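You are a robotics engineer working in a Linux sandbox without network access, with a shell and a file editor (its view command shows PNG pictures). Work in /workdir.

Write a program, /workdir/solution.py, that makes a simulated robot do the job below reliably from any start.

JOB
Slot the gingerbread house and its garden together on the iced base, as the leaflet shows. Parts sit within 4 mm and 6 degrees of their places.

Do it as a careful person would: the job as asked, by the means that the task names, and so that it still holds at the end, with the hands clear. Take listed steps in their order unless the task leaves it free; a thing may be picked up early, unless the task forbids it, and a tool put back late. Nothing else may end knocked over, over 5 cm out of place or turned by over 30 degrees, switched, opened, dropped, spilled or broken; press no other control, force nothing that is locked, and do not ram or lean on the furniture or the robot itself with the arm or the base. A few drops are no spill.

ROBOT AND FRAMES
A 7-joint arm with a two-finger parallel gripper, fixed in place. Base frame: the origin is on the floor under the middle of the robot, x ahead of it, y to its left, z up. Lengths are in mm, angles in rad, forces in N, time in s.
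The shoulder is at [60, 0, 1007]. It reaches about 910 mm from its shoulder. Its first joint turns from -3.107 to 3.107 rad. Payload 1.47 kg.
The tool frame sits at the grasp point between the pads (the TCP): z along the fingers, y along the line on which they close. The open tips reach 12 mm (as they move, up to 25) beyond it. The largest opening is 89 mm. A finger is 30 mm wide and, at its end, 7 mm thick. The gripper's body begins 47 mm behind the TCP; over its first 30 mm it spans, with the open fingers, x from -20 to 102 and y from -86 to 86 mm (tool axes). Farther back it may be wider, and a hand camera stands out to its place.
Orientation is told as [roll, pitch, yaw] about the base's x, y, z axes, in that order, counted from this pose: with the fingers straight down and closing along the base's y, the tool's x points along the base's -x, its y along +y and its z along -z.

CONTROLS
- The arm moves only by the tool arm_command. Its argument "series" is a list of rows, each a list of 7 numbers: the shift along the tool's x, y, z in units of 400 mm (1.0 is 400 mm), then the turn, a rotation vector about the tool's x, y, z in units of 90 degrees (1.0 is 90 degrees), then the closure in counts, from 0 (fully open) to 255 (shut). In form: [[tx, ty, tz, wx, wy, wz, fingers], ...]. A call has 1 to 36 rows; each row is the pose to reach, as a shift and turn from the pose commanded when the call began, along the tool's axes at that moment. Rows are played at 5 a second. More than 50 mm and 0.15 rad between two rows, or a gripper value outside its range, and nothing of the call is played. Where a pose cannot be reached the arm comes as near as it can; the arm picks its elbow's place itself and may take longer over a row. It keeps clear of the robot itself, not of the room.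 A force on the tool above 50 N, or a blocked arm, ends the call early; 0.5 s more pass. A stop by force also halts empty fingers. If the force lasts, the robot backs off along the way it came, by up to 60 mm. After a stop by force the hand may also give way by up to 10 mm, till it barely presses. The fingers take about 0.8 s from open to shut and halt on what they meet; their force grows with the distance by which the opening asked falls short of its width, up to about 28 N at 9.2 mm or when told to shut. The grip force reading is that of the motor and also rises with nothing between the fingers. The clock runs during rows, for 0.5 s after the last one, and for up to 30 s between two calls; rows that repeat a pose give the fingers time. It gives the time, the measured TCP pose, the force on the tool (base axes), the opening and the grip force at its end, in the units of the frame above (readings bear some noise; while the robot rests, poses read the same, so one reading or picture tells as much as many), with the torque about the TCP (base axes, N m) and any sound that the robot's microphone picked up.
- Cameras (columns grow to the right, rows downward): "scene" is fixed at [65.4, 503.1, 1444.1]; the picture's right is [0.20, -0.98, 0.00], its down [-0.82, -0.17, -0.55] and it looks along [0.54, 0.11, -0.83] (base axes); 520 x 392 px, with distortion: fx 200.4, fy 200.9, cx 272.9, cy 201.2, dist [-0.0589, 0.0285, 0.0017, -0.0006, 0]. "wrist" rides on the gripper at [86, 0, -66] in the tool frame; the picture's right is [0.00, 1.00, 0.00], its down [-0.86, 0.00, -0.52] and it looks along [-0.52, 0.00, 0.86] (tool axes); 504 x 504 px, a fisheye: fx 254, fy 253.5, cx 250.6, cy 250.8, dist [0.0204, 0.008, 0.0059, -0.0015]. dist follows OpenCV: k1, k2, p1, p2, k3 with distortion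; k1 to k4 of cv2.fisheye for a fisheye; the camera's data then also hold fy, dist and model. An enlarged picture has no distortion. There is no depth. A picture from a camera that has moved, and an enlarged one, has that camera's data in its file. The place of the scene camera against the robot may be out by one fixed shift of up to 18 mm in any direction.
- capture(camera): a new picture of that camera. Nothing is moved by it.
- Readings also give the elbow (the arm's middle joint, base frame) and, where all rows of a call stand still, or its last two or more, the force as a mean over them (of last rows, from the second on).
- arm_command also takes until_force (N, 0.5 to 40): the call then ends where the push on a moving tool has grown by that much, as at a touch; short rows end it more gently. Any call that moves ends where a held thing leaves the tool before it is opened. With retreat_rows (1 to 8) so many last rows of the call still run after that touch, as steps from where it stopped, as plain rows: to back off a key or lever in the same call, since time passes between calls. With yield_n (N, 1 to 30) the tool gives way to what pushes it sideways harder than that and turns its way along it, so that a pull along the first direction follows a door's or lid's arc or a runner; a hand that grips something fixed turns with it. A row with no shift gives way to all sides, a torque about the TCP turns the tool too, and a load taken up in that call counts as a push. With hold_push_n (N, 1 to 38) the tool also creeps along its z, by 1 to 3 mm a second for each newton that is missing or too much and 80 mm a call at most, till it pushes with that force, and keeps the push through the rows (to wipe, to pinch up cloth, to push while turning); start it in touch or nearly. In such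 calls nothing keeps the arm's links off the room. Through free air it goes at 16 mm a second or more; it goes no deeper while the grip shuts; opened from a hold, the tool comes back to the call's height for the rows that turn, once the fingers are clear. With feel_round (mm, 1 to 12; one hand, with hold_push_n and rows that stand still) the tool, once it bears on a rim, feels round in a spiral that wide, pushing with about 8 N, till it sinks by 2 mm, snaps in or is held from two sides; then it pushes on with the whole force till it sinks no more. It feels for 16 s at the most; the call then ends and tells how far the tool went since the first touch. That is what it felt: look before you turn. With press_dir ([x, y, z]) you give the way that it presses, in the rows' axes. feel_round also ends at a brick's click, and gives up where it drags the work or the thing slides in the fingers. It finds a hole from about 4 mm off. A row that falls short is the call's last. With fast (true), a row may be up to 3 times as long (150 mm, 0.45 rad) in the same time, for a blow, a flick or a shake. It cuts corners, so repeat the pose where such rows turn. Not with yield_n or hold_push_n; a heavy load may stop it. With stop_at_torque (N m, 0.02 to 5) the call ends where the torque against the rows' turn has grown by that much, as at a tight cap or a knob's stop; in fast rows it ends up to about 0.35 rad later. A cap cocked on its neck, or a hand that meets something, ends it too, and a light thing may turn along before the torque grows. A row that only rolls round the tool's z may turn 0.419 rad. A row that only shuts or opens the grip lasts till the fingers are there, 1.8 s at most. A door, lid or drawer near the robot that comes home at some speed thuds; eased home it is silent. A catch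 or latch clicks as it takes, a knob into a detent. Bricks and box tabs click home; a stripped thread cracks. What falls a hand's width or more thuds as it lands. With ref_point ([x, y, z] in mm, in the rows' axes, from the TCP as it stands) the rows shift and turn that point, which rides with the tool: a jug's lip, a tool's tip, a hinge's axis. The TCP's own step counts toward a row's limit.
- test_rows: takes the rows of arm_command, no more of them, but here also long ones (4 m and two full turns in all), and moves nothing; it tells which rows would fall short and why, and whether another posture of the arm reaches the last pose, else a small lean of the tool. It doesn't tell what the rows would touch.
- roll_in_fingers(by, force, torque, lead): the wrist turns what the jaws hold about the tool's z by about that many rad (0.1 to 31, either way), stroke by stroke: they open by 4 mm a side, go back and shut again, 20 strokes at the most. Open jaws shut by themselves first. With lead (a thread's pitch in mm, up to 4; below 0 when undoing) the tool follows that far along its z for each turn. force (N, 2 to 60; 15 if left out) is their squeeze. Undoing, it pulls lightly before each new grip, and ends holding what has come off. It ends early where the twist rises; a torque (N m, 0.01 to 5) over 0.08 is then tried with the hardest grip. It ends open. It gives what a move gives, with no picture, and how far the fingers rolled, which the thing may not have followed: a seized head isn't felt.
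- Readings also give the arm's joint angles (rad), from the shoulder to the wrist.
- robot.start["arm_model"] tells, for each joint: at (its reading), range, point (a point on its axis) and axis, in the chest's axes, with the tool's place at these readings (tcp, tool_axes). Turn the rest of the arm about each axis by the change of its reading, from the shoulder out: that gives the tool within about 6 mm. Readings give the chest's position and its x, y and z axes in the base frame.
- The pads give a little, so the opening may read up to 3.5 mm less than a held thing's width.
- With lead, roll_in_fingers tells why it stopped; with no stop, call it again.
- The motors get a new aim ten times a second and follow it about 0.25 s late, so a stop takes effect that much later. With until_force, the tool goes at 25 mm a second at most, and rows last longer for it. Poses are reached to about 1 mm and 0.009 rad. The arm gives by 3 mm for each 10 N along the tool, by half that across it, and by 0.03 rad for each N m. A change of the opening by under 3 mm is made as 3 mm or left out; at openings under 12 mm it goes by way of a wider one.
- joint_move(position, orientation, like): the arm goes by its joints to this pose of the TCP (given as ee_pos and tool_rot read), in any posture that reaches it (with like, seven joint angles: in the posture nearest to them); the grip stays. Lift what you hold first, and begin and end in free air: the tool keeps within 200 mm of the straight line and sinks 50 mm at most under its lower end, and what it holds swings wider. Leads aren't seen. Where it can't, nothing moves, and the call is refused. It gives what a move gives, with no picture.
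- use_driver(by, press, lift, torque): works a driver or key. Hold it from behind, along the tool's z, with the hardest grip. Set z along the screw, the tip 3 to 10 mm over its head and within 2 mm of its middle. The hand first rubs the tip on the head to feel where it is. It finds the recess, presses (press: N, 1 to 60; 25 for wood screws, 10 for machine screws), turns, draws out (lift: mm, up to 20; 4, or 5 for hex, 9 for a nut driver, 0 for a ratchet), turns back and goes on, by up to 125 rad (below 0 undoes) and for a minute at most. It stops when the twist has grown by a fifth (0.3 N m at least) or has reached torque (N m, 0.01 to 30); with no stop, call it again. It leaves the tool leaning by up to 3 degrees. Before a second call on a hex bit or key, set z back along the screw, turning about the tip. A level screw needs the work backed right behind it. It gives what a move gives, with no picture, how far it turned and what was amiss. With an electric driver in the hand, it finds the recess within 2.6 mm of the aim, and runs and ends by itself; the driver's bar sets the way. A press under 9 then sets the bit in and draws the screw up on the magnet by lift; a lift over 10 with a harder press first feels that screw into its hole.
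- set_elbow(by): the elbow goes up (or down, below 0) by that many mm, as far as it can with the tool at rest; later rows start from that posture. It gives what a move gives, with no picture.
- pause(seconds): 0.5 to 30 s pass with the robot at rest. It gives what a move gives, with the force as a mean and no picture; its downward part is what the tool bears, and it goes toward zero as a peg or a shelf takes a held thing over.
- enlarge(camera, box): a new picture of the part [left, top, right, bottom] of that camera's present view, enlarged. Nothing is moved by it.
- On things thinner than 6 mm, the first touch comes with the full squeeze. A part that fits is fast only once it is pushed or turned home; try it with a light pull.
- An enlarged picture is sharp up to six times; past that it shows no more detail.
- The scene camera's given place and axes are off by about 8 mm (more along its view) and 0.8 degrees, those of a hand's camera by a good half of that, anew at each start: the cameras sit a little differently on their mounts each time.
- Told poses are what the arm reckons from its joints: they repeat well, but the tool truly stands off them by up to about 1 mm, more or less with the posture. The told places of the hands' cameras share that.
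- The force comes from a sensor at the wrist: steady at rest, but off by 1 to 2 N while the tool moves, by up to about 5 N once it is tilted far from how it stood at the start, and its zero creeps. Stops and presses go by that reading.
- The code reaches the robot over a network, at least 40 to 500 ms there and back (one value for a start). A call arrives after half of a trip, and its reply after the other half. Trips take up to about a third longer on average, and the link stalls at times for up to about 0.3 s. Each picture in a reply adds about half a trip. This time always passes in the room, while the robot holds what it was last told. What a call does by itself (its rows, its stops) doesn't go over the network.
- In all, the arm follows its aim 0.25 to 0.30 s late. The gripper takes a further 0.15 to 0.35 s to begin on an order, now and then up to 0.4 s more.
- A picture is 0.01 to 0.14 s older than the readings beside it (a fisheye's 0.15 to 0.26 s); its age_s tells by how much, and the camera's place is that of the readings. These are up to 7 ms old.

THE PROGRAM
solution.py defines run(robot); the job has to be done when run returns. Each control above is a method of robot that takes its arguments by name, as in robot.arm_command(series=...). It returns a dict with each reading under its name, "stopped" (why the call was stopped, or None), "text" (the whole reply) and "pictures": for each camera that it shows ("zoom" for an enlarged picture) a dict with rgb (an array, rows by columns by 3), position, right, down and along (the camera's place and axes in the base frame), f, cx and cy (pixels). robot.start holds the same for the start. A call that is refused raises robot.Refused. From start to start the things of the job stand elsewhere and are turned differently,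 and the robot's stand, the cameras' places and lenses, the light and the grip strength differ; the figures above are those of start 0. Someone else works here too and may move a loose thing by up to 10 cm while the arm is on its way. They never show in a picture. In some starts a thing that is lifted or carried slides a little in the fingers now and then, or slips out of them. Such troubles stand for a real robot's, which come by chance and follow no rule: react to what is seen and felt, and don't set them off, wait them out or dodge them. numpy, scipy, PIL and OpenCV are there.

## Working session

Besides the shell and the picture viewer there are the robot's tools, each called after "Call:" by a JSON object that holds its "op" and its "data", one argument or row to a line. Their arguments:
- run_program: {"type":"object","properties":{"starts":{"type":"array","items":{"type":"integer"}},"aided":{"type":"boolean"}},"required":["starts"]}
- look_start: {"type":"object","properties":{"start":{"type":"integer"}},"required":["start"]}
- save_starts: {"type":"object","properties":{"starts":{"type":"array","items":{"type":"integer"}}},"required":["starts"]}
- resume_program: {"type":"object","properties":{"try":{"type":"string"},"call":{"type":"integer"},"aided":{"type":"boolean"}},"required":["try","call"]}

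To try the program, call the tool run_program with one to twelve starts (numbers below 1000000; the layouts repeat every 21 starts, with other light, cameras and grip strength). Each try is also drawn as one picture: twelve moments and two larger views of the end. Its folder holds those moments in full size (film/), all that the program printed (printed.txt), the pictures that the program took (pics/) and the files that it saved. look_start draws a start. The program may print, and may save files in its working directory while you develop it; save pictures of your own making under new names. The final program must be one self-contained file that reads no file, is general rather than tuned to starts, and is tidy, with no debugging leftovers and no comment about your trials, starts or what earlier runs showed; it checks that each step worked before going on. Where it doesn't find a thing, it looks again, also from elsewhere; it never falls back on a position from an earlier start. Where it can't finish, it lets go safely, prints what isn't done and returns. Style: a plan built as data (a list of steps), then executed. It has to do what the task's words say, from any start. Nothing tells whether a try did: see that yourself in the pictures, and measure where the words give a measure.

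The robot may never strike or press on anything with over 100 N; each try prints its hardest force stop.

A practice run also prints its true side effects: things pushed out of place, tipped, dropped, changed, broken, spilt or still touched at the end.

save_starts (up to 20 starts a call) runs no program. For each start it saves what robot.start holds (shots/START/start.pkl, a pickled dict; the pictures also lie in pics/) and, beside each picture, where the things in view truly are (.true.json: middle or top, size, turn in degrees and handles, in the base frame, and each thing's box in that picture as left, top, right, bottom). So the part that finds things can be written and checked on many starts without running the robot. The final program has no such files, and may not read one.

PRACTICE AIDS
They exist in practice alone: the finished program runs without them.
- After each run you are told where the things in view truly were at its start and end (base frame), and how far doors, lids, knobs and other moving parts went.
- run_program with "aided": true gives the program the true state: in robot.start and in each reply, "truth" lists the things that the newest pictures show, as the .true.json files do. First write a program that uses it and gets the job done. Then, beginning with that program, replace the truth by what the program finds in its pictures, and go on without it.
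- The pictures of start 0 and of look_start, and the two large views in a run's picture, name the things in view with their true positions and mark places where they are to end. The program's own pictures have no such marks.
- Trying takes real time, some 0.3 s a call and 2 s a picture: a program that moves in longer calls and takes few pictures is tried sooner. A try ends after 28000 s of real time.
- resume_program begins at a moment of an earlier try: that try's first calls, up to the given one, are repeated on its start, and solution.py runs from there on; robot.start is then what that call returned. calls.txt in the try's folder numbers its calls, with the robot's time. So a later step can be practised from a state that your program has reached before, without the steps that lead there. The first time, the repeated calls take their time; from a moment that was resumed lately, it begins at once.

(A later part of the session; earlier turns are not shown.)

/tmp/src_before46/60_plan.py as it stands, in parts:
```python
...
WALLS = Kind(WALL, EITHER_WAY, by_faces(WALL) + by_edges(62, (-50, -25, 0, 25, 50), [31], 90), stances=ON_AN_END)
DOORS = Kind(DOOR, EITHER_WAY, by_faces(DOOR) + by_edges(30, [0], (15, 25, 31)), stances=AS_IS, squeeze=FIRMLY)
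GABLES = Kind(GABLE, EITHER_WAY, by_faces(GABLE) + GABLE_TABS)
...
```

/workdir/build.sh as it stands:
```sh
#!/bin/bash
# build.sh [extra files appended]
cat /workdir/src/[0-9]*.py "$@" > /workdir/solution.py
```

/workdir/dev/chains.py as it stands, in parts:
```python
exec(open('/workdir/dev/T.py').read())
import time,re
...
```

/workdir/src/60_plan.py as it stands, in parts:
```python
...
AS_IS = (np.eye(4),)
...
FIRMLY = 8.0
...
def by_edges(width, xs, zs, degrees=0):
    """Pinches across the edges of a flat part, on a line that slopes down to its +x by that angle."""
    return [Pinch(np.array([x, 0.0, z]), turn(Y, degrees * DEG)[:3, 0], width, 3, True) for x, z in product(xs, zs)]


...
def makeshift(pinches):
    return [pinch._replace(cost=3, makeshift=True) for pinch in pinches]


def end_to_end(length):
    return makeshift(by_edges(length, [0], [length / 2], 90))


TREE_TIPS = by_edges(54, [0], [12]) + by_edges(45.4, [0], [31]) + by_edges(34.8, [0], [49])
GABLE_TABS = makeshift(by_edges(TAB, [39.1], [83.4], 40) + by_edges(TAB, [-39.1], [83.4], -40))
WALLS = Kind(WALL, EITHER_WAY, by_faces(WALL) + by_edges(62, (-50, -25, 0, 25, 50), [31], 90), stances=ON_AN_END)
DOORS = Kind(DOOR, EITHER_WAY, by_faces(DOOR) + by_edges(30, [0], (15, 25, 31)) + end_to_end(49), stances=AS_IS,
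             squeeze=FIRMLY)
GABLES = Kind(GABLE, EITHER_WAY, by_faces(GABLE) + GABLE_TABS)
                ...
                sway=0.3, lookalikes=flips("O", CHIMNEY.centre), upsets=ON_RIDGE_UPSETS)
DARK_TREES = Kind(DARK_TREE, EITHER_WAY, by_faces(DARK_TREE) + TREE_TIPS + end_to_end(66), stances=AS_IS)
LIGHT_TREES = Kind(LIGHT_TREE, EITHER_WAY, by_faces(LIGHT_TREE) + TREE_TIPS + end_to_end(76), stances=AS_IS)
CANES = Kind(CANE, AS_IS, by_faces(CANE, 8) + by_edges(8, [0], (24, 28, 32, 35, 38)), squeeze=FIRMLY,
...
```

```bash
cd /workdir; cat src/00_head.py src/50_arm.py
```

```text
"""Builds the gingerbread house and its garden on the iced base, in the leaflet's order.

Every thing is known by its shape. It is found by its colours, and its pose is then measured by
fitting its outline to the pictures. Lengths are in mm, angles in rad, poses are 4 x 4 matrices.
"""

from collections import namedtuple
from contextlib import suppress
from functools import lru_cache
from itertools import product

import cv2
import numpy as np
from scipy.ndimage import (gaussian_filter, gaussian_filter1d, grey_opening, maximum_filter, minimum_filter,
                           uniform_filter, uniform_filter1d)
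from scipy.spatial.transform import Rotation
from scipy.special import expit

X, Y, Z = np.eye(3)
DEG = np.pi / 180


# ---------------------------------------------------------------------------------------------
# Poses
# ---------------------------------------------------------------------------------------------

def unit(v):
    v = np.asarray(v, float)
    return v / (np.linalg.norm(v, axis=-1, keepdims=True) + 1e-12)


def pose(rotation=np.eye(3), position=(0, 0, 0)):
    T = np.eye(4)
    T[:3, :3], T[:3, 3] = rotation, position
    return T


def shift(x=0.0, y=0.0, z=0.0):
    return pose(position=(x, y, z))


def turn(axis, angle):
    return pose(Rotation.from_rotvec(np.multiply(axis, angle)).as_matrix())


def spot(x, y, z=0.0, yaw=0.0):
    return shift(x, y, z) @ turn(Z, yaw)


def inverse(T):
    return pose(T[:3, :3].T, -T[:3, :3].T @ T[:3, 3])


def twist(step):
    """The pose given by a shift and a rotation vector."""
    return pose(Rotation.from_rotvec(step[3:]).as_matrix(), step[:3])


def between(A, B):
    """The shift and the rotation vector from A to B, in A's axes."""
    T = inverse(A) @ B
    return np.r_[T[:3, 3], Rotation.from_matrix(T[:3, :3]).as_rotvec()]


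def apart(A, B):
    """The distance and the angle between two poses."""
    step = between(A, B)
    return np.linalg.norm(step[:3]), np.linalg.norm(step[3:])


def carry(T, points):
    return np.asarray(points, float) @ T[:3, :3].T + T[:3, 3]


def bearing(v):
    return np.arctan2(v[1], v[0])


def wrap(angle):
    return (angle + np.pi) % (2 * np.pi) - np.pi


def ramp(value, low, high):
    return np.clip((value - low) / (high - low), 0, 1)


class Frame:
    """A pose that rides on another one."""

    def __init__(self, local, parent=None):
        self.local, self.parent = local, parent

    @property
    def pose(self):
        return self.local if self.parent is None else self.parent.pose @ self.local

    @property
    def position(self):
        return self.pose[:3, 3]

    def put(self, T, parent=None):
        self.local, self.parent = (T if parent is None else inverse(parent.pose) @ T), parent

    def rides_on(self, frame):
        return self is frame or (self.parent is not None and self.parent.rides_on(frame))


class Body(Frame):
    """A thing of known shape."""

    def __init__(self, name, shape, local, parent=None):
        super().__init__(local, parent)
        self.name, self.shape = name, shape

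    def as_seen(self, points):
        """Where points of the shape are on the thing itself."""
        return points


# ---------------------------------------------------------------------------------------------
# The arm
# ---------------------------------------------------------------------------------------------

FINGERS_DOWN = pose(np.diag([-1.0, 1.0, -1.0]))


class Trouble(Exception):
    """A step didn't go as planned."""


class Kinematics:
    """Forward and inverse kinematics, for many postures at once."""

    def __init__(self, start):
        model = start["arm_model"]
        chest = pose(np.array(start["chest axes"]).T, start["chest position"])
        self.zero = np.array(model["at"])
        self.low, self.high = np.array(model["range"]).T + [[0.15], [-0.15]]
        self.low[0], self.high[0] = -2.3, 2.3
        self.points = carry(chest, model["point"])
        self.axes = unit(np.array(model["axis"]) @ chest[:3, :3].T)
        self.tool = pose(Rotation.from_matrix(chest[:3, :3] @ np.array(model["tool_axes"]).T).as_matrix(),
                         carry(chest, model["tcp"]))

    def forward(self, joints):
        """The tool's pose in each posture, and a point on each joint's axis with its direction."""
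        turns = Rotation.from_rotvec((self.axes * (joints - self.zero)[..., None]).reshape(-1, 3))
        turns = turns.as_matrix().reshape(-1, 7, 3, 3)
        R, t = np.tile(np.eye(3), (len(joints), 1, 1)), np.zeros((len(joints), 3))
        points, axes = [], []
        for k in range(7):
            points.append(R @ self.points[k] + t)
            axes.append(R @ self.axes[k])
            R = R @ turns[:, k]
            t = points[-1] - R @ self.points[k]
        moves = np.tile(np.eye(4), (len(joints), 1, 1))
        moves[:, :3, :3], moves[:, :3, 3] = R, t
        return moves @ self.tool, np.stack(points, 1), np.stack(axes, 1)

    def solve(self, poses, joints):
        """Postures for the poses, found from the given ones, and by how much each misses."""
        for k in range(30):
            tools, points, axes = self.forward(joints)
            tcp = tools[:, :3, 3]
            turns = Rotation.from_matrix(poses[:, :3, :3] @ tools[:, :3, :3].transpose(0, 2, 1)).as_rotvec()
            error = np.concatenate([poses[:, :3, 3] - tcp, 200 * turns], 1)
            miss = np.linalg.norm(error, axis=1)
            loose = ((joints > self.low) & (joints < self.high)) | (k % 4 == 0)
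            J = np.concatenate([np.cross(axes, tcp[:, None] - points), 200 * axes], 2)
            J *= (loose * (1, 1, 0.3, 1, 1, 1, 1))[..., None]
            damped = J.transpose(0, 2, 1) @ J + (20 + 5 * miss)[:, None, None] * np.eye(6)
            step = (J @ np.linalg.solve(damped, error[..., None]))[..., 0] * (1, 1, 0.3, 1, 1, 1, 1)
            step *= np.minimum(1, 0.6 / (np.abs(step).max(1, keepdims=True) + 1e-9))
            joints = np.clip(joints + step, self.low, self.high)
        return joints, miss

    def outward(self, point):
        return unit((point - self.points[1]) * (1, 1, 0))

    def swivel(self, joints):
        """How far the elbow is swung away from its highest place."""
        shoulder, elbow, wrist = self.forward(joints[None])[1][0, 1::2]
        upright, arm = (unit(np.cross(wrist - shoulder, v)) for v in (Z, elbow - shoulder))
        return np.arccos(np.clip(upright @ arm, -1, 1))

    def stretch(self, poses):
        """How far the wrist has to be from the shoulder, at least, for each pose."""
        wrist = carry(inverse(self.tool), self.points[5])
        shoulder = ((self.points[1] - poses[..., :3, 3])[..., None, :] @ poses[..., :3, :3])[..., 0, :]
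        return np.hypot(np.linalg.norm(shoulder[..., :2], axis=-1) - np.hypot(*wrist[:2]), shoulder[..., 2] - wrist[2])

    def strain(self, poses):
        """What it costs to reach that far, or that near: infinite where out of reach."""
        stretch = self.stretch(poses)
        cost = 4 * ramp(stretch, 610, 645) ** 2 + 10 * ramp(-stretch, -340, -210) ** 2
        return np.where((stretch > 210) & (stretch < 642), cost, np.inf)

    def postures(self, poses):
        """The elbow-up posture for each pose, and how awkward it is: infinite where out of reach.

        A wrist that is all but straight may flip over, so such poses count as out of reach.
        """
        poses = np.reshape(poses, (-1, 4, 4))
        seeds = np.tile([0, 0.3, 0, 1.6, 0, 1.2, 0], (len(poses), 3, 1))
        seeds[..., 0] = bearing(self.outward(poses[:, :3, 3]).T)[:, None]
        seeds[..., 6] = (-2.1, 0, 2.1)
        joints, miss = self.solve(poses.repeat(3, 0), seeds.reshape(-1, 7))
        awkward = (2 * ramp(np.abs(joints[:, 6]), 2.5, 2.9) + 7 * ramp(-joints[:, 5], -0.6, -0.15) ** 2
                   + 4 * ramp(np.abs(joints[:, 4]), 1.0, 2.0) + joints[:, 2] ** 2)
        sound = (miss < 2) & (joints[:, 5] > 0.15) & (np.abs(joints[:, 4]) < 2)
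        awkward = np.where(sound, awkward, np.inf).reshape(-1, 3) + self.strain(poses)[:, None]
        return joints.reshape(-1, 3, 7)[np.arange(len(poses)), awkward.argmin(1)], awkward.min(1)


def tool_turn(yaw, lean=0.0, towards=0.0):
    """The tool with its camera side to the bearing yaw and its fingers leaning towards another."""
    return turn((np.sin(towards), -np.cos(towards), 0), lean) @ turn(Z, yaw + np.pi) @ FINGERS_DOWN


def yaw_and_lean(T):
    """Splits the tool's turn into a yaw and a lean that follows it, as a rotation vector."""
    lean = unit(np.cross(-Z, T[:3, 2])) * np.arccos(np.clip(-T[2, 2], -1, 1))
    return bearing((turn(lean, -1) @ T)[:3, 0]), lean


def steps_through(poses, step, swing):
    """The poses after the first, filled in and thinned out to even steps of at most that size."""
    moves = np.array([between(A, B) for A, B in zip(poses, poses[1:])])
    sizes = np.maximum(np.linalg.norm(moves[:, :3], axis=1) / step, np.linalg.norm(moves[:, 3:], axis=1) / swing)
    ends = np.cumsum(sizes + 1e-9)
    steps = []
    for along in np.linspace(0, ends[-1], int(np.ceil(ends[-1])) + 1)[1:]:
        k = min(np.searchsorted(ends, along), len(ends) - 1)
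        steps.append(poses[k] @ twist(moves[k] * (1 - (ends[k] - along) / (sizes[k] + 1e-9))))
    return steps


class Arm:
    """Commands the robot and keeps its latest readings.

    Rows count from the pose last commanded, about which the readings scatter. That pose, the aim,
    is reckoned from the rows sent and from the mean of the readings since the last long move. The
    hand camera's pictures tell the tool's pose a little differently, and all poses go by them.
    """

    def __init__(self, robot):
        self.robot, self.kinematics, self.tool = robot, Kinematics(robot.start), Frame(np.eye(4))
        self.offset = np.eye(4)
        self.take(robot.start)
        self.closure = self.counts(self.opening)

    @property
    def pose(self):
        return self.tool.local

    def take(self, reply, aim=None):
        angles, position = reply["tool_rot"], reply["ee_pos"]
        self.reading = pose(Rotation.from_euler("xyz", angles).as_matrix(), position) @ FINGERS_DOWN
        self.tool.local = self.reading @ self.offset
        self.wrench = np.array([reply["ft_force"], 1000 * np.array(reply["ft_torque"])])
        self.joints, self.opening = np.array(reply["joint angles"]), reply["gripper_width"]
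        self.stopped, self.grip_force = reply.get("stopped"), reply["grip_force"]
        if aim is None or self.stopped or apart(aim, self.aim)[0] > 20 or apart(aim, self.pose)[0] > 2:
            self.aim, self.readings = self.pose, 1
        else:
            self.readings = min(self.readings + 1, 4)
            self.aim = aim @ twist(between(aim, self.pose) / self.readings)

    def sighted(self, T):
        """Takes up the tool's pose as a picture tells it."""
        offset = inverse(self.reading) @ T
        self.aim, self.offset, self.tool.local = self.aim @ inverse(self.offset) @ offset, offset, T

    @staticmethod
    def counts(opening):
        return int(np.interp(opening, [0, 22.4, 30, 47.3, 88.8], [255, 190, 170, 120, 0]))

    def send(self, poses, **options):
        """One call with a row for each pose. Tells whether nothing stopped it."""
        scale = np.r_[[400] * 3, [np.pi / 2] * 3]
        rows = [(between(self.aim, T) / scale).tolist() + [self.closure] for T in poses]
        self.take(self.robot.arm_command(series=rows, **options), poses[-1])
        return not self.stopped

    def follow(self, poses, step=36.0, swing=0.12, **options):
        """Goes through the poses and comes to rest. Tells whether it got to the last one."""
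        poses = list(poses)
        while poses:
            poses = steps_through([self.aim] + poses, step, swing)
            far = [apart(self.aim, T)[1] > 2.6 or apart(self.aim, T)[0] > 395 for T in poses[:34]] + [True]
            rows, poses = poses[:far.index(True)], poses[far.index(True):]
            if not self.send(rows + rows[-1:] * (0 if poses else 2), **options):
                return False
            if apart(self.pose, rows[-1])[0] > 8:
                return False
        return True

    def settle(self, T, away):
        """Goes to a pose close by. The arm ignores tiny steps, so it comes to it from a little way off."""
        aside = shift(*(2.5 * away)) @ T @ turn(T[:3, :3].T @ away, 1.25 * DEG)
        return self.send(steps_through([self.aim, aside], 8, 0.05) + [aside, T, T, T])

    def fingers(self, opening):
        self.closure = self.counts(opening)
        aim, readings = self.aim, self.readings
        if self.send([aim]):
            self.aim, self.readings = aim, readings

    def pinch(self, width, squeeze, force=13):
        """Closes the fingers by the squeeze past a width, and anew, more tightly, till they press with about that force."""
        self.fingers(width - squeeze)
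        for _ in range(2):
            if self.holds(width) and self.grip_force < force - 3:
                squeeze += (force - self.grip_force) / 2.6
                self.fingers(width + 2)
                self.fingers(width - squeeze)

    def holds(self, width):
        """Tells whether the fingers press on something of about that width."""
        return self.grip_force > 1 and max(3, width - 4.5) < self.opening < width + 2.5 and "left" not in str(self.stopped)

    def raise_elbow(self):
        with suppress(self.robot.Refused):
            self.take(self.robot.set_elbow(by=300))

    def is_tangled(self):
        joints = self.joints
        return joints[5] < 0.1 or np.abs(joints[[0, 4]]).max() > 2.45 or self.kinematics.swivel(joints) > 1.1

    def jump(self, T, joints):
        """Goes to the pose by the joints. Tells whether it got there."""
        angles = Rotation.from_matrix((T @ FINGERS_DOWN)[:3, :3]).as_euler("xyz")
        try:
            self.take(self.robot.joint_move(position=T[:3, 3].tolist(), orientation=angles.tolist(),
                                            like=joints.tolist()))
        except self.robot.Refused:
            return False
        return apart(self.pose, T)[0] < 5

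    def sweep(self, start, goal, windings):
        """Poses round the robot from the start to the goal, with whole turns added to the tool's yaw."""
        centre = self.kinematics.points[1] * (1, 1, 0)
        ends = []
        for T in (start, goal):
            x, y, z = T[:3, 3] - centre
            yaw, lean = yaw_and_lean(T)
            ends.append([np.hypot(x, y), np.arctan2(y, x), z, yaw, *lean])
        ends[1][3] = ends[0][3] + wrap(ends[1][3] - ends[0][3]) + 2 * np.pi * windings
        return [spot(*(centre + (radius * np.cos(angle), radius * np.sin(angle), z))) @ turn(lean, 1) @ tool_turn(yaw)
                for radius, angle, z, yaw, *lean in np.linspace(*ends, 25)]

    def windings(self, goal, joints):
        """The whole turns to add to the tool's yaw, so that the wrist ends as in that posture."""
        yaws = np.unwrap([yaw_and_lean(T)[0] for T in self.kinematics.forward(np.linspace(self.joints, joints, 30))[0]])
        return round((yaws[-1] - yaws[0] - wrap(yaw_and_lean(goal)[0] - yaw_and_lean(self.pose)[0])) / (2 * np.pi))
```

```bash
cd /workdir; cat dev/ed.py; cat dev/check.py; cat dev/story.sh; ls runs 2>/dev/null | tail -5; ls; ./build.sh; awk 'length>120{print FILENAME": "FNR": "length}' src/*.py | wc -l; python3 -m pyflakes solution.py 2>&1 | head
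```

```text
def sub(f,a,b,n=1):
    f='/workdir/src/'+f; s=open(f).read(); assert s.count(a)>=1,(f,a); assert n!=1 or s.count(a)==1,(f,a,s.count(a)); open(f,'w').write(s.replace(a,b))
"""paste-free check: reads the 'truly, at the end' line from stdin and prints the errors against the places"""
import sys,re,numpy as np
G={'side wall':[(-45,40,22,90),(45,40,22,90)],'gable':[(0,0,45,0),(0,80,45,0)],'door':[(0,-12,15,0)],'dark tree half':[(-102,-35,24,0),(102,-35,24,0)],'light tree half':[(-102,-35,29,90),(102,-35,29,90)],'fence':[(-78,-94,9,0),(78,-94,9,0)],'roof panel':[(-43.5,40,79,0),(43.5,40,79,0)],'cane':[(-45.5,-58,23,0),(45.5,-58,23,0)],'snowman':[(-112,70,20,0)],'chimney':[(0,40,116,0)]}
for line in sys.stdin:
    T=[(n.strip(),np.array(eval(p)),float(a)) for n,p,a in re.findall(r'([a-z ]+) middle (\[.*?\]), turned (-?[\d.]+)',line)]
    if not T: continue
    b=[t for t in T if 'base' in t[0]][0]; a=np.radians(b[2]); R=np.array([[np.cos(a),np.sin(a)],[-np.sin(a),np.cos(a)]]); out=[]
    for n,p,t in T:
        for k,g in G.items():
            if n.endswith(k):
                q=np.r_[R@(p-b[1])[:2],p[2]-761]; x=min(g,key=lambda x:np.linalg.norm(q-x[:3])); out.append((np.linalg.norm(q-x[:3]),abs((t-b[2]-x[3]+90)%180-90),k))
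    print(len(out),'worst %.1f mm %s'%max(out)[::2],'| %.0f deg %s'%max(o[1:] for o in out))
#!/bin/bash
# story.sh RUN t0 t1 [width] [max]
awk -v a=$2 -v b=$3 '$1>=a && $1<=b' /workdir/runs/$1/dev.log | grep -E "${6:-MOVE|DROPS|TROUBLE|RECOG|left the|DONE|FAILED|SLID|examined|closed|misfits|inspected|way_up|Error|SOUND }" | sed -E 's/np.float64//; s/np\.//g; s/array//g; s/ +/ /g; s/stopped in row//; s/the force on the tool changed by as much as was ask/force/; s/the held thing left the tool; the commanded pose is/LEFT/' | cut -c1-${4:-130} | head -${5:-70}
045_start111
045_start114
046_start103
047_start103
048_start103
__pycache__
build.sh
dev
dev.log
mont.py
pics
runs
shots
solution.py
src
start0
v
22
python3.13: No module named pyflakes
```

```bash
cd /workdir; cp -r src /tmp/src_before49; python3 - <<'E'
import sys
sys.path.insert(0,'/workdir/dev'); from ed import sub
sub('60_plan.py','''def end_to_end(length):
    return makeshift(by_edges(length, [0], [length / 2], 90))


''','')
sub('60_plan.py','''by_edges(30, [0], (15, 25, 31)) + end_to_end(49), stances=AS_IS,
             squeeze=FIRMLY)''','''by_edges(30, [0], (15, 25, 31)), stances=AS_IS, squeeze=FIRMLY)''')
sub('60_plan.py',' + end_to_end(66)','')
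sub('60_plan.py',' + end_to_end(76)','')
E
awk 'length>120{print FILENAME":"FNR": "$0}' src/*.py
cat > dev/unused.py <<'E'
import ast,re,sys
s=open('/workdir/solution.py').read(); t=ast.parse(s)
names=set()
for n in ast.walk(t):
    if isinstance(n,(ast.FunctionDef,ast.ClassDef)): names.add(n.name)
    elif isinstance(n,(ast.Import,ast.ImportFrom)): names|={a.asname or a.name for a in n.names}
    elif isinstance(n,ast.Name) and isinstance(n.ctx,ast.Store): names.add(n.id)
    elif isinstance(n,ast.Attribute) and isinstance(n.ctx,ast.Store): names.add(n.attr)
print('once:',[n for n in sorted(names) if len(re.findall(r'\b'+n+r'\b',s))<2])
for f in ast.walk(t):
    if isinstance(f,ast.FunctionDef):
        st={n.id for n in ast.walk(f) if isinstance(n,ast.Name) and isinstance(n.ctx,ast.Store)}|{a.arg for a in f.args.args}
        ld={n.id for n in ast.walk(f) if isinstance(n,ast.Name) and isinstance(n.ctx,ast.Load)}
        u=st-ld-{'_','self'}
        if u: print(f.name,u)
E
./build.sh; python3 dev/unused.py
```

```text
src/45_search.py:77:         yaws, beyond = bearing(near[:, 0]) + np.arange(-30, 31, 2) * DEG, np.linalg.norm(MAP - near[:2, 3], axis=2) > 160
src/45_search.py:181:     level = rng.choice([turn(Z, yaw * DEG) @ stood(shape, rest) for yaw in range(0, 360, 5) for rest in kind.rests], count)
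src/45_search.py:195:                 - 2 * np.mean(heights < -3 - STOCK_DEPTH * slots[cells(points)], 1) - 0.15 * ramp(heights.min(1), 6, 15))
src/45_search.py:205:     searches += [(np.array([T @ middle @ twist(move) for move in rng.normal(size=(3000, 6)) * freedom(5, 8)]), anyhow, 0.3, 2)
src/50_arm.py:191:         """Closes the fingers by the squeeze past a width, and anew, more tightly, till they press with about that force."""
src/50_arm.py:201:         return self.grip_force > 1 and max(3, width - 4.5) < self.opening < width + 2.5 and "left" not in str(self.stopped)
src/60_plan.py:188: FENCES = Kind(FENCE, EITHER_WAY, by_faces(FENCE) + by_edges(70, [0], (15, 26)) + by_edges(36.4, (-28, 0, 28), [18.2], 90),
src/65_grips.py:38:         frames = [pose(np.c_[np.cross(side * axis, down), side * axis, down], point + (shape.high[1] - 0.5 + more) * down)
src/65_grips.py:47:         moves = [turn(Y, angle * DEG) @ shift(-offset, 0, bite) for angle in range(0, 360, 10) for offset, bite in bites]
src/65_grips.py:53:     """Every way to hold a part: the tool's poses in the part's frame, the widths, the costs, and which are makeshift."""
src/65_grips.py:204:         return [Place(self.base.pose @ step.place @ T, self.base, step.entry, kind.window) for T in turns or kind.symmetries]
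src/65_grips.py:259:         for k, (rest, point, angle) in enumerate(product(rests[:6], self.clearings(part), (0, 30, -30, 60, -60, 90, -90, 180))):
src/65_grips.py:310:         costs += self.kinematics.strain(np.array([shift(z=25) @ poses, shift(*move) @ poses])).max(0) + poses[:, 2, 3] / 5
src/65_grips.py:319:                 if clearance(fingers, sunk @ path, parts, 4).min() > 3.5 and self.kinematics.postures(ends)[1].max() < 6:
src/70_scene.py:162:                 costs += 2 * ramp(-angles(poses, T), -1.6, 0) + 3 * ramp(unit(lenses - point) @ unit(lens - point), 0.8, 1)
src/70_scene.py:218:         level = {board: spot(*board.position[:2], self.table.position[2] - board.shape.low[2], bearing(board.pose[:, 0]))
src/70_scene.py:394:         board = min(self.boards.values(), key=lambda board: board.shape.distance(carry(inverse(board.pose), [point]), 500)[0])
src/70_scene.py:432:         relief = np.max([np.where(cells, board.position[2], height) for cells, board in zip(low, self.boards.values())], 0)
src/70_scene.py:525:             found *= all(np.mean(body.shape.distance(carry(inverse(body.pose) @ ghost.pose, part.shape.points)) < 1) < 0.6
src/70_scene.py:528:             return found * share ** 2 * (1 - 0.8 * adrift), found > 30 and share > (0.45 if found > 250 else 0.55), ghost.pose
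src/75_insert.py:18:         chance = uniform_filter(self.odds * (0.15 + self.hints), 2 * np.round(self.window / self.CELL) + 1, mode="constant")
src/80_build.py:159:         arm, depth = self.arm, part.step.entry if self.is_at_home(part) else DEPTH if part.parent is self.base else STOCK_DEPTH
once: []
```

```bash
cd /workdir; cat src/45_search.py
```

```text
# ---------------------------------------------------------------------------------------------
# Finding things from afar by their colours
# ---------------------------------------------------------------------------------------------

TABLE_HEIGHT = 740.0
CELL = 4.0
MAP = np.stack(np.meshgrid(np.arange(-350, 1150, CELL), np.arange(-900, 1100, CELL), indexing="ij"), -1)


def plane(height):
    return np.concatenate([MAP, np.full(MAP.shape[:2] + (1,), height)], -1)


def marks(colour, weight, points, height=0.0, frame=np.eye(4)):
    """Points of a thing, counted from the table, that should show a colour (or not, by the weight)."""
    points = np.array(points, float)
    if points.shape[1] == 2:
        points = np.c_[points, np.zeros(len(points))]
    return [(colour, weight / len(points), point) for point in carry(shift(z=height) @ frame, points)]


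def both_sides(points):
    return list(points) + [(-point[0], *point[1:]) for point in points if point[0]]


BASE_BLANKS = both_sides([(0, 40), (20, 25), (20, 55), (80, 20), (80, 70), (115, 15), (65, -30), (65, -60),
                          (20, -80), (0, 97), (120, -68)]) + [(112, 70)]
BASE_MARKS = (marks(INK, 1.6, both_sides([(45, y) for y in (-8, 20, 40, 60, 88)] + [(0, 0), (25, 0), (0, 80), (25, 80)]
                                         + [(x, -94) for x in (52, 78, 104)] + [(102, -35), (92, -35), (102, -45)]
                                         + [(0, -32 - 21 * k) for k in range(4)]) + [(-112, 70)], BOARD)
              + marks(INK, -1.6, BASE_BLANKS, BOARD) + marks(WHITE, 0.3, BASE_BLANKS, BOARD))
RACK_BLANKS = both_sides(list(product((20, 66, 110), (-30, -90, -150, -210))) + [(60, -240), (115, -240)])
RACK_MARKS = (marks(INK, 1.6, both_sides(list(product((20, 66, 112), (0, -60)))
                                         + [(34, -120), (100, -120), (45, -180), (87, -180), (0, -235)]), BOARD)
              + marks(INK, -1.6, RACK_BLANKS, BOARD) + marks(WHITE, 0.3, RACK_BLANKS, BOARD))
FULL_RACK_MARKS = (marks(BROWN, 0.3, both_sides([(x, y, 60) for x in (40, 66, 92) for y in (0, -60)]), 0)
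                   + marks(BROWN, 0.15, both_sides([(x, -180, 35) for x in (45, 66, 87)]))
                   + marks(DARK_GREEN, 0.3, [(x + dx, -120, 35) for x in (-100, -34) for dx in (-10, 10)])
                   + marks(LIGHT_GREEN, 0.3, [(x + dx, -120, 35) for x in (100, 34) for dx in (-10, 10)])
                   + marks(WHITE, 0.1, both_sides([(0, -180), (60, -240), (115, -240), (120, -200)]), BOARD))
TRAY_MARKS = (marks(MINT, 0.6, both_sides([(125, y) for y in (70, 0, -80, -150, -205)] + [(0, 70), (0, 0), (60, -205)]),
                    BOARD)
              + marks(MINT, -0.6, both_sides([(150, y) for y in (60, -70, -200)] + [(90, 98), (90, -234)]), BOARD))
FULL_TRAY_MARKS = (TRAY_MARKS + marks(MINT, -0.4, both_sides(list(product((30, 98), (-48, 0, 48)))), BOARD)
                   + marks(BROWN, 0.4, both_sides(list(product((64,), (-54, -24, 24, 54)))), BOARD + THICK))
LEAFLET_BLANKS = [(-100, 65), (-95, 35), (25, 65), (55, 45), (185, 50), (185, 20), (175, 285), (-165, 248), (190, 240),
                  (125, 235), (-105, 145), (-50, 145), (30, 20)]
LEAFLET_MARKS = (marks(INK, 1.6, [(x, 287) for x in range(-185, 100, 40)]
                       + [(-78, 232), (0, 228), (83, 232), (181, 205), (-152, 145), (-78, 112), (7, 145), (88, 145),
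                          (173, 150), (-155, 55), (-30, 68), (-35, 55), (108, 62), (132, 62)], frame=LEANING)
                 + marks(INK, -1.6, LEAFLET_BLANKS, frame=LEANING) + marks(WHITE, 0.3, LEAFLET_BLANKS, frame=LEANING))


def colour_map(view, colour, height, ink_width):
    """How much each cell of a level plane shows a colour, and whether it is in view."""
    places = view.project(plane(height))
    pixels = view.sample(places)
    if colour == INK:
        brightness = pixels.min(-1)
        paper = cv2.morphologyEx(brightness, cv2.MORPH_CLOSE, np.ones((int(ink_width / CELL),) * 2))
        like = (1 - brightness / (paper + 0.02)) * ramp(paper, 0.35, 0.55)
    else:
        like = likeness(colour, pixels)
    seen = view.shows(places) & (view.sample(places, view.cover([view.hand], 2)) == 0)
    return np.float32([like * seen, seen])


def vote(views, pattern, table, ink_width=24.0, blur=3.0, near=None):
    """The spot on the table, anywhere or near a pose, where a pattern of marks fits the views best, and how well."""
    maps, rim, best = {}, 85, (-np.inf, None)
    for colour, z in {(colour, round(point[2] / 10) * 10) for colour, _, point in pattern}:
        like, seen = sum(colour_map(view, colour, table + z, ink_width) for view in views)
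        maps[colour, z] = np.pad(cv2.GaussianBlur(like / np.maximum(seen, 1), None, blur / CELL), rim)
    rows, columns = MAP.shape[:2]
    yaws, beyond = np.arange(0, 360, 3) * DEG, np.zeros((rows, columns), bool)
    if near is not None:
        yaws, beyond = bearing(near[:, 0]) + np.arange(-30, 31, 2) * DEG, np.linalg.norm(MAP - near[:2, 3], axis=2) > 160
    for yaw in yaws:
        score = -np.float32(beyond)
        cells = np.round(carry(turn(Z, yaw), [point for _, _, point in pattern])[:, :2] / CELL).astype(int) + rim
        for (colour, weight, point), (i, j) in zip(pattern, cells):
            score += np.float32(weight) * maps[colour, round(point[2] / 10) * 10][i:i + rows, j:j + columns]
        if score.max() > best[0]:
            best = score.max(), spot(*MAP[np.unravel_index(score.argmax(), score.shape)], table, yaw)
    return best


def corners_and_curves(view, hidden, height):
    """How much each cell of a level plane shows edges that run in several directions, and whether it is in view."""
    places = view.project(plane(height))
    seen = cv2.erode(np.uint8(view.shows(places, 8) & (view.sample(places, hidden) == 0)), np.ones((3, 3)))
    slopes = np.array(np.gradient(np.log(view.sample(places) + 0.15), axis=(0, 1)))
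    along, across = slopes * (seen / np.maximum(np.sqrt((slopes ** 2).sum((0, 3))) / 0.35, 1))[..., None]
    a, b, c, seen = (cv2.GaussianBlur(np.float32(image), None, 14 / CELL) for image in
                     ((along * along).sum(2), (along * across).sum(2), (across * across).sum(2), seen))
    return np.array([np.sqrt(np.maximum((a + c) / 2 - np.hypot((a - c) / 2, b), 0)), seen])


@lru_cache(maxsize=None)
def skin_of(shape):
    """Points on the skin of a shape, with their normals and colours.

    Red stands out, so it gets more than its share. From afar a cane is reddish all over.
    """
    rng = np.random.default_rng(0)
    points = rng.uniform(shape.low - 1, shape.high + 1, (90000, 3))
    points = points[np.abs(shape.distance(points)) < 0.4]
    nearest = np.argmin([solid.distance(points, 3) + 0.3 * (solid.colour == PLAIN) for solid in shape.solids], 0)
    colours = np.array([RED if shape is CANE else solid.colour for solid in shape.solids])[nearest]
    chosen = np.argsort(rng.random(len(points)) / np.where(colours == RED, 8, 1))[:160]
    points, colours = points[chosen], colours[chosen]
    slopes = [shape.distance(points + step) - shape.distance(points - step) for step in 0.6 * np.eye(3)]
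    return np.float32(points), np.float32(unit(np.stack(slopes, -1))), np.minimum(colours, WHITE)


class Sheet:
    """What a view shows round a point: a lost part's colours, where nothing known explains them, and borders."""

    CELL, HALF = 1.5, 110

    def __init__(self, view, shape, near, known):
        eye = view.pose[:3, 3]
        sight, self.distance = unit(near - eye), np.linalg.norm(near - eye)
        right = unit(np.cross(sight, view.pose[:3, 1]))
        self.frame, self.shape = pose(np.c_[right, np.cross(sight, right), sight], eye), shape
        steps = np.arange(-self.HALF, self.HALF + 1) * self.CELL
        points = carry(self.frame, np.stack(np.meshgrid(steps, steps, self.distance, indexing="ij"), -1)[:, :, 0])
        places = view.project(points)
        depth, expected = (column.reshape(len(steps), -1) for column in view.trace(points.reshape(-1, 3), known))
        seen = view.shows(places, 6) & (view.sample(places, view.cover([view.hand], 2)) == 0)
        seen[[0, -1]] = seen[:, [0, -1]] = False
        self.depth = np.float32(minimum_filter(depth * (unit(points - eye) @ sight), 3) + 3)
        pixels = view.sample(places, cv2.GaussianBlur(view.pixels, None, 1))
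        self.evidence = np.zeros((WHITE + 1,) + seen.shape, np.float32)
        for colour in set(skin_of(shape)[2]) - {WHITE}:
            looks_like = (PINK, BROWN) if shape is CANE else (colour,)
            like = minimum_filter(maximum_filter(likeness(looks_like[0], pixels), 5), 3)
            like -= grey_opening(np.maximum(like, ~seen), int(2 * shape.radius / self.CELL))
            explained = maximum_filter(np.isin(expected, (colour, PLAIN, *looks_like)), 3)
            self.evidence[colour] = np.clip(2 * like - 1, shape.gloss - 1, np.where(explained, 0.15, 1)) * seen
        slopes = np.array(np.gradient(np.log(pixels + 0.1), axis=(0, 1)))
        strength = np.sqrt((slopes ** 2).sum((0, 3))) + 1e-6
        square = np.linalg.norm(np.tensordot(circle(1, count=16)[:8], slopes, 1), axis=3) / strength
        borders = np.float32(ramp(strength, 0.03, 0.3) * square ** 6 * seen)
        self.borders = (borders - uniform_filter(borders, (1, 9, 9))) * shape.clarity ** 2

    def cells(self, points):
        """Where points in the sheet's frame are seen, and whether they are in the open."""
        cells = points[..., :2] * (self.distance / self.CELL / np.maximum(points[..., 2:], 1)) + (self.HALF + 0.5)
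        i, j = np.moveaxis(cells.astype(int).clip(0, 2 * self.HALF), -1, 0)
        return i, j, points[..., 2] < self.depth[i, j]

    def speaks_for(self, points):
        i, j, clear = self.cells(carry(inverse(self.frame), points))
        return self.evidence[list(set(skin_of(self.shape)[2]) - {WHITE})].max(0)[i, j] * clear

    def agreement(self, poses):
        """How well the part, at each of the poses, shows its colours and has borders along its outline."""
        points, normals, colours = skin_of(self.shape)
        poses = np.float32(inverse(self.frame) @ poses)
        points, normals = carry_many(poses, points), normals @ poses[:, :3, :3].transpose(0, 2, 1)
        facing = -(normals @ np.float32(unit(points[:, 0]))[..., None])[..., 0]
        sectors = np.round(np.arctan2(normals[..., 1], normals[..., 0]) * (8 / np.pi)).astype(int) % 8
        i, j, clear = self.cells(points)
        return (clear * (self.evidence[colours, i, j] * np.maximum(facing, 0)
                         + 2 * self.borders[sectors, i, j] * np.maximum(1 - 3 * np.abs(facing), 0))).mean(1)


def likely_poses(sheets, kind, near, homes, relief, slots):
    """The poses of a part that best explain the sheets: at rest on level ground, turned any way, or askew in a home.

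    The relief holds the height of the ground in each cell of the map, and slots tells where it has one.
    """
    rng, shape, count = np.random.default_rng(0), kind.shape, 20000
    middle, skin = shift(*shape.centre), skin_of(shape)[0]
    cloud = rng.uniform((*near[:2] - 150, relief.min()), (*near[:2] + 150, relief.min() + 150), (10 * count, 3))
    says = np.array([sheet.speaks_for(cloud) for sheet in sheets], float)
    coloured = np.exp(2.5 * says.sum(0)) * (says.max(0) > 0) + 1e-9
    close = np.exp(-np.sum((cloud - near) ** 2, 1) / 25 ** 2)
    seeds = rng.choice(cloud, count, p=0.75 * coloured / coloured.sum() + 0.25 * close / close.sum())
    level = rng.choice([turn(Z, yaw * DEG) @ stood(shape, rest) for yaw in range(0, 360, 5) for rest in kind.rests], count)
    askew = np.tile(np.eye(4), (count, 1, 1))
    askew[:, :3, :3] = Rotation.from_quat(rng.normal(size=(count, 4))).as_matrix()

    def cells(points):
        i, j = np.moveaxis(np.round((points[..., :2] - MAP[0, 0]) / CELL).astype(int), -1, 0)
        return i.clip(0, len(MAP) - 1), j.clip(0, MAP.shape[1] - 1)

    def scores(poses):
        if len(poses) > 400:
            return np.concatenate([scores(batch) for batch in np.array_split(poses, len(poses) // 400 + 1)])
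        points = carry_many(poses, skin[::4] - shape.centre)
        heights = points[..., 2] - relief[cells(points)]
        return (sum(sheet.agreement(poses @ inverse(middle)) for sheet in sheets)
                - 2 * np.mean(heights < -3 - STOCK_DEPTH * slots[cells(points)], 1) - 0.15 * ramp(heights.min(1), 6, 15))

    def sown(poses, free):
        poses[:, :3, 3] += (seeds - carry_many(poses, rng.choice(skin, (count, 1)))[:, 0]) * free[:3]
        poses = poses @ middle
        poses[:, 2, 3] += relief[cells(poses[:, :3, 3])] * (1 - free[2])
        return poses

    on_ground, anyhow, found = np.array([1, 1, 0, 0, 0, 1]), np.ones(6), []
    searches = [(sown(level, on_ground), on_ground, 1, 4), (sown(askew, anyhow), anyhow, 1, 5)]
    searches += [(np.array([T @ middle @ twist(move) for move in rng.normal(size=(3000, 6)) * freedom(5, 8)]), anyhow, 0.3, 2)
                 for T in homes if np.linalg.norm(T[:2, 3] - near[:2]) < 120]
    for poses, free, boldness, wanted in searches:
        poses = poses[np.argsort(-scores(poses))[:int(200 * boldness)]]
        for size in np.geomspace(boldness, 0.1 * boldness, 14):
            steps = rng.normal(size=(len(poses), 24, 6)) * free * size * freedom(0.15 * shape.radius, 14)
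            steps[:, 0] = 0
            tries = poses[:, None].repeat(24, 1)
            tries[..., :3, :3] = (Rotation.from_rotvec(steps[..., 3:].reshape(-1, 3)).as_matrix().reshape(-1, 24, 3, 3)
                                  @ tries[..., :3, :3])
            tries[..., :3, 3] += steps[..., :3]
            poses = tries[np.arange(len(poses)), scores(tries.reshape(-1, 4, 4)).reshape(-1, 24).argmax(1)]
        best = []
        for T in poses[np.argsort(-scores(poses))] @ inverse(middle):
            outline = carry(T, shape.points[::10])
            if all(shape.distance(carry(inverse(other), outline), 20).max() > 0.15 * shape.radius for other in best):
                best.append(T)
            if len(best) == wanted:
                break
        found += best
    return found


def grey_gains(pixels):
    """The gains that make the bright, pale ones among these pixels grey."""
    pixels = pixels.reshape(-1, 3).astype(float)
    pale = pixels[(pixels.max(1) < 250) & (np.ptp(pixels, axis=1) < 0.3 * pixels.max(1))]
    if len(pale) < 20:
        return np.ones(3)
    bright = pale[pale.sum(1) >= np.percentile(pale.sum(1), 70)]
    colour = np.median(bright / bright.mean(1, keepdims=True), axis=0)
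    return colour.mean() / colour
```

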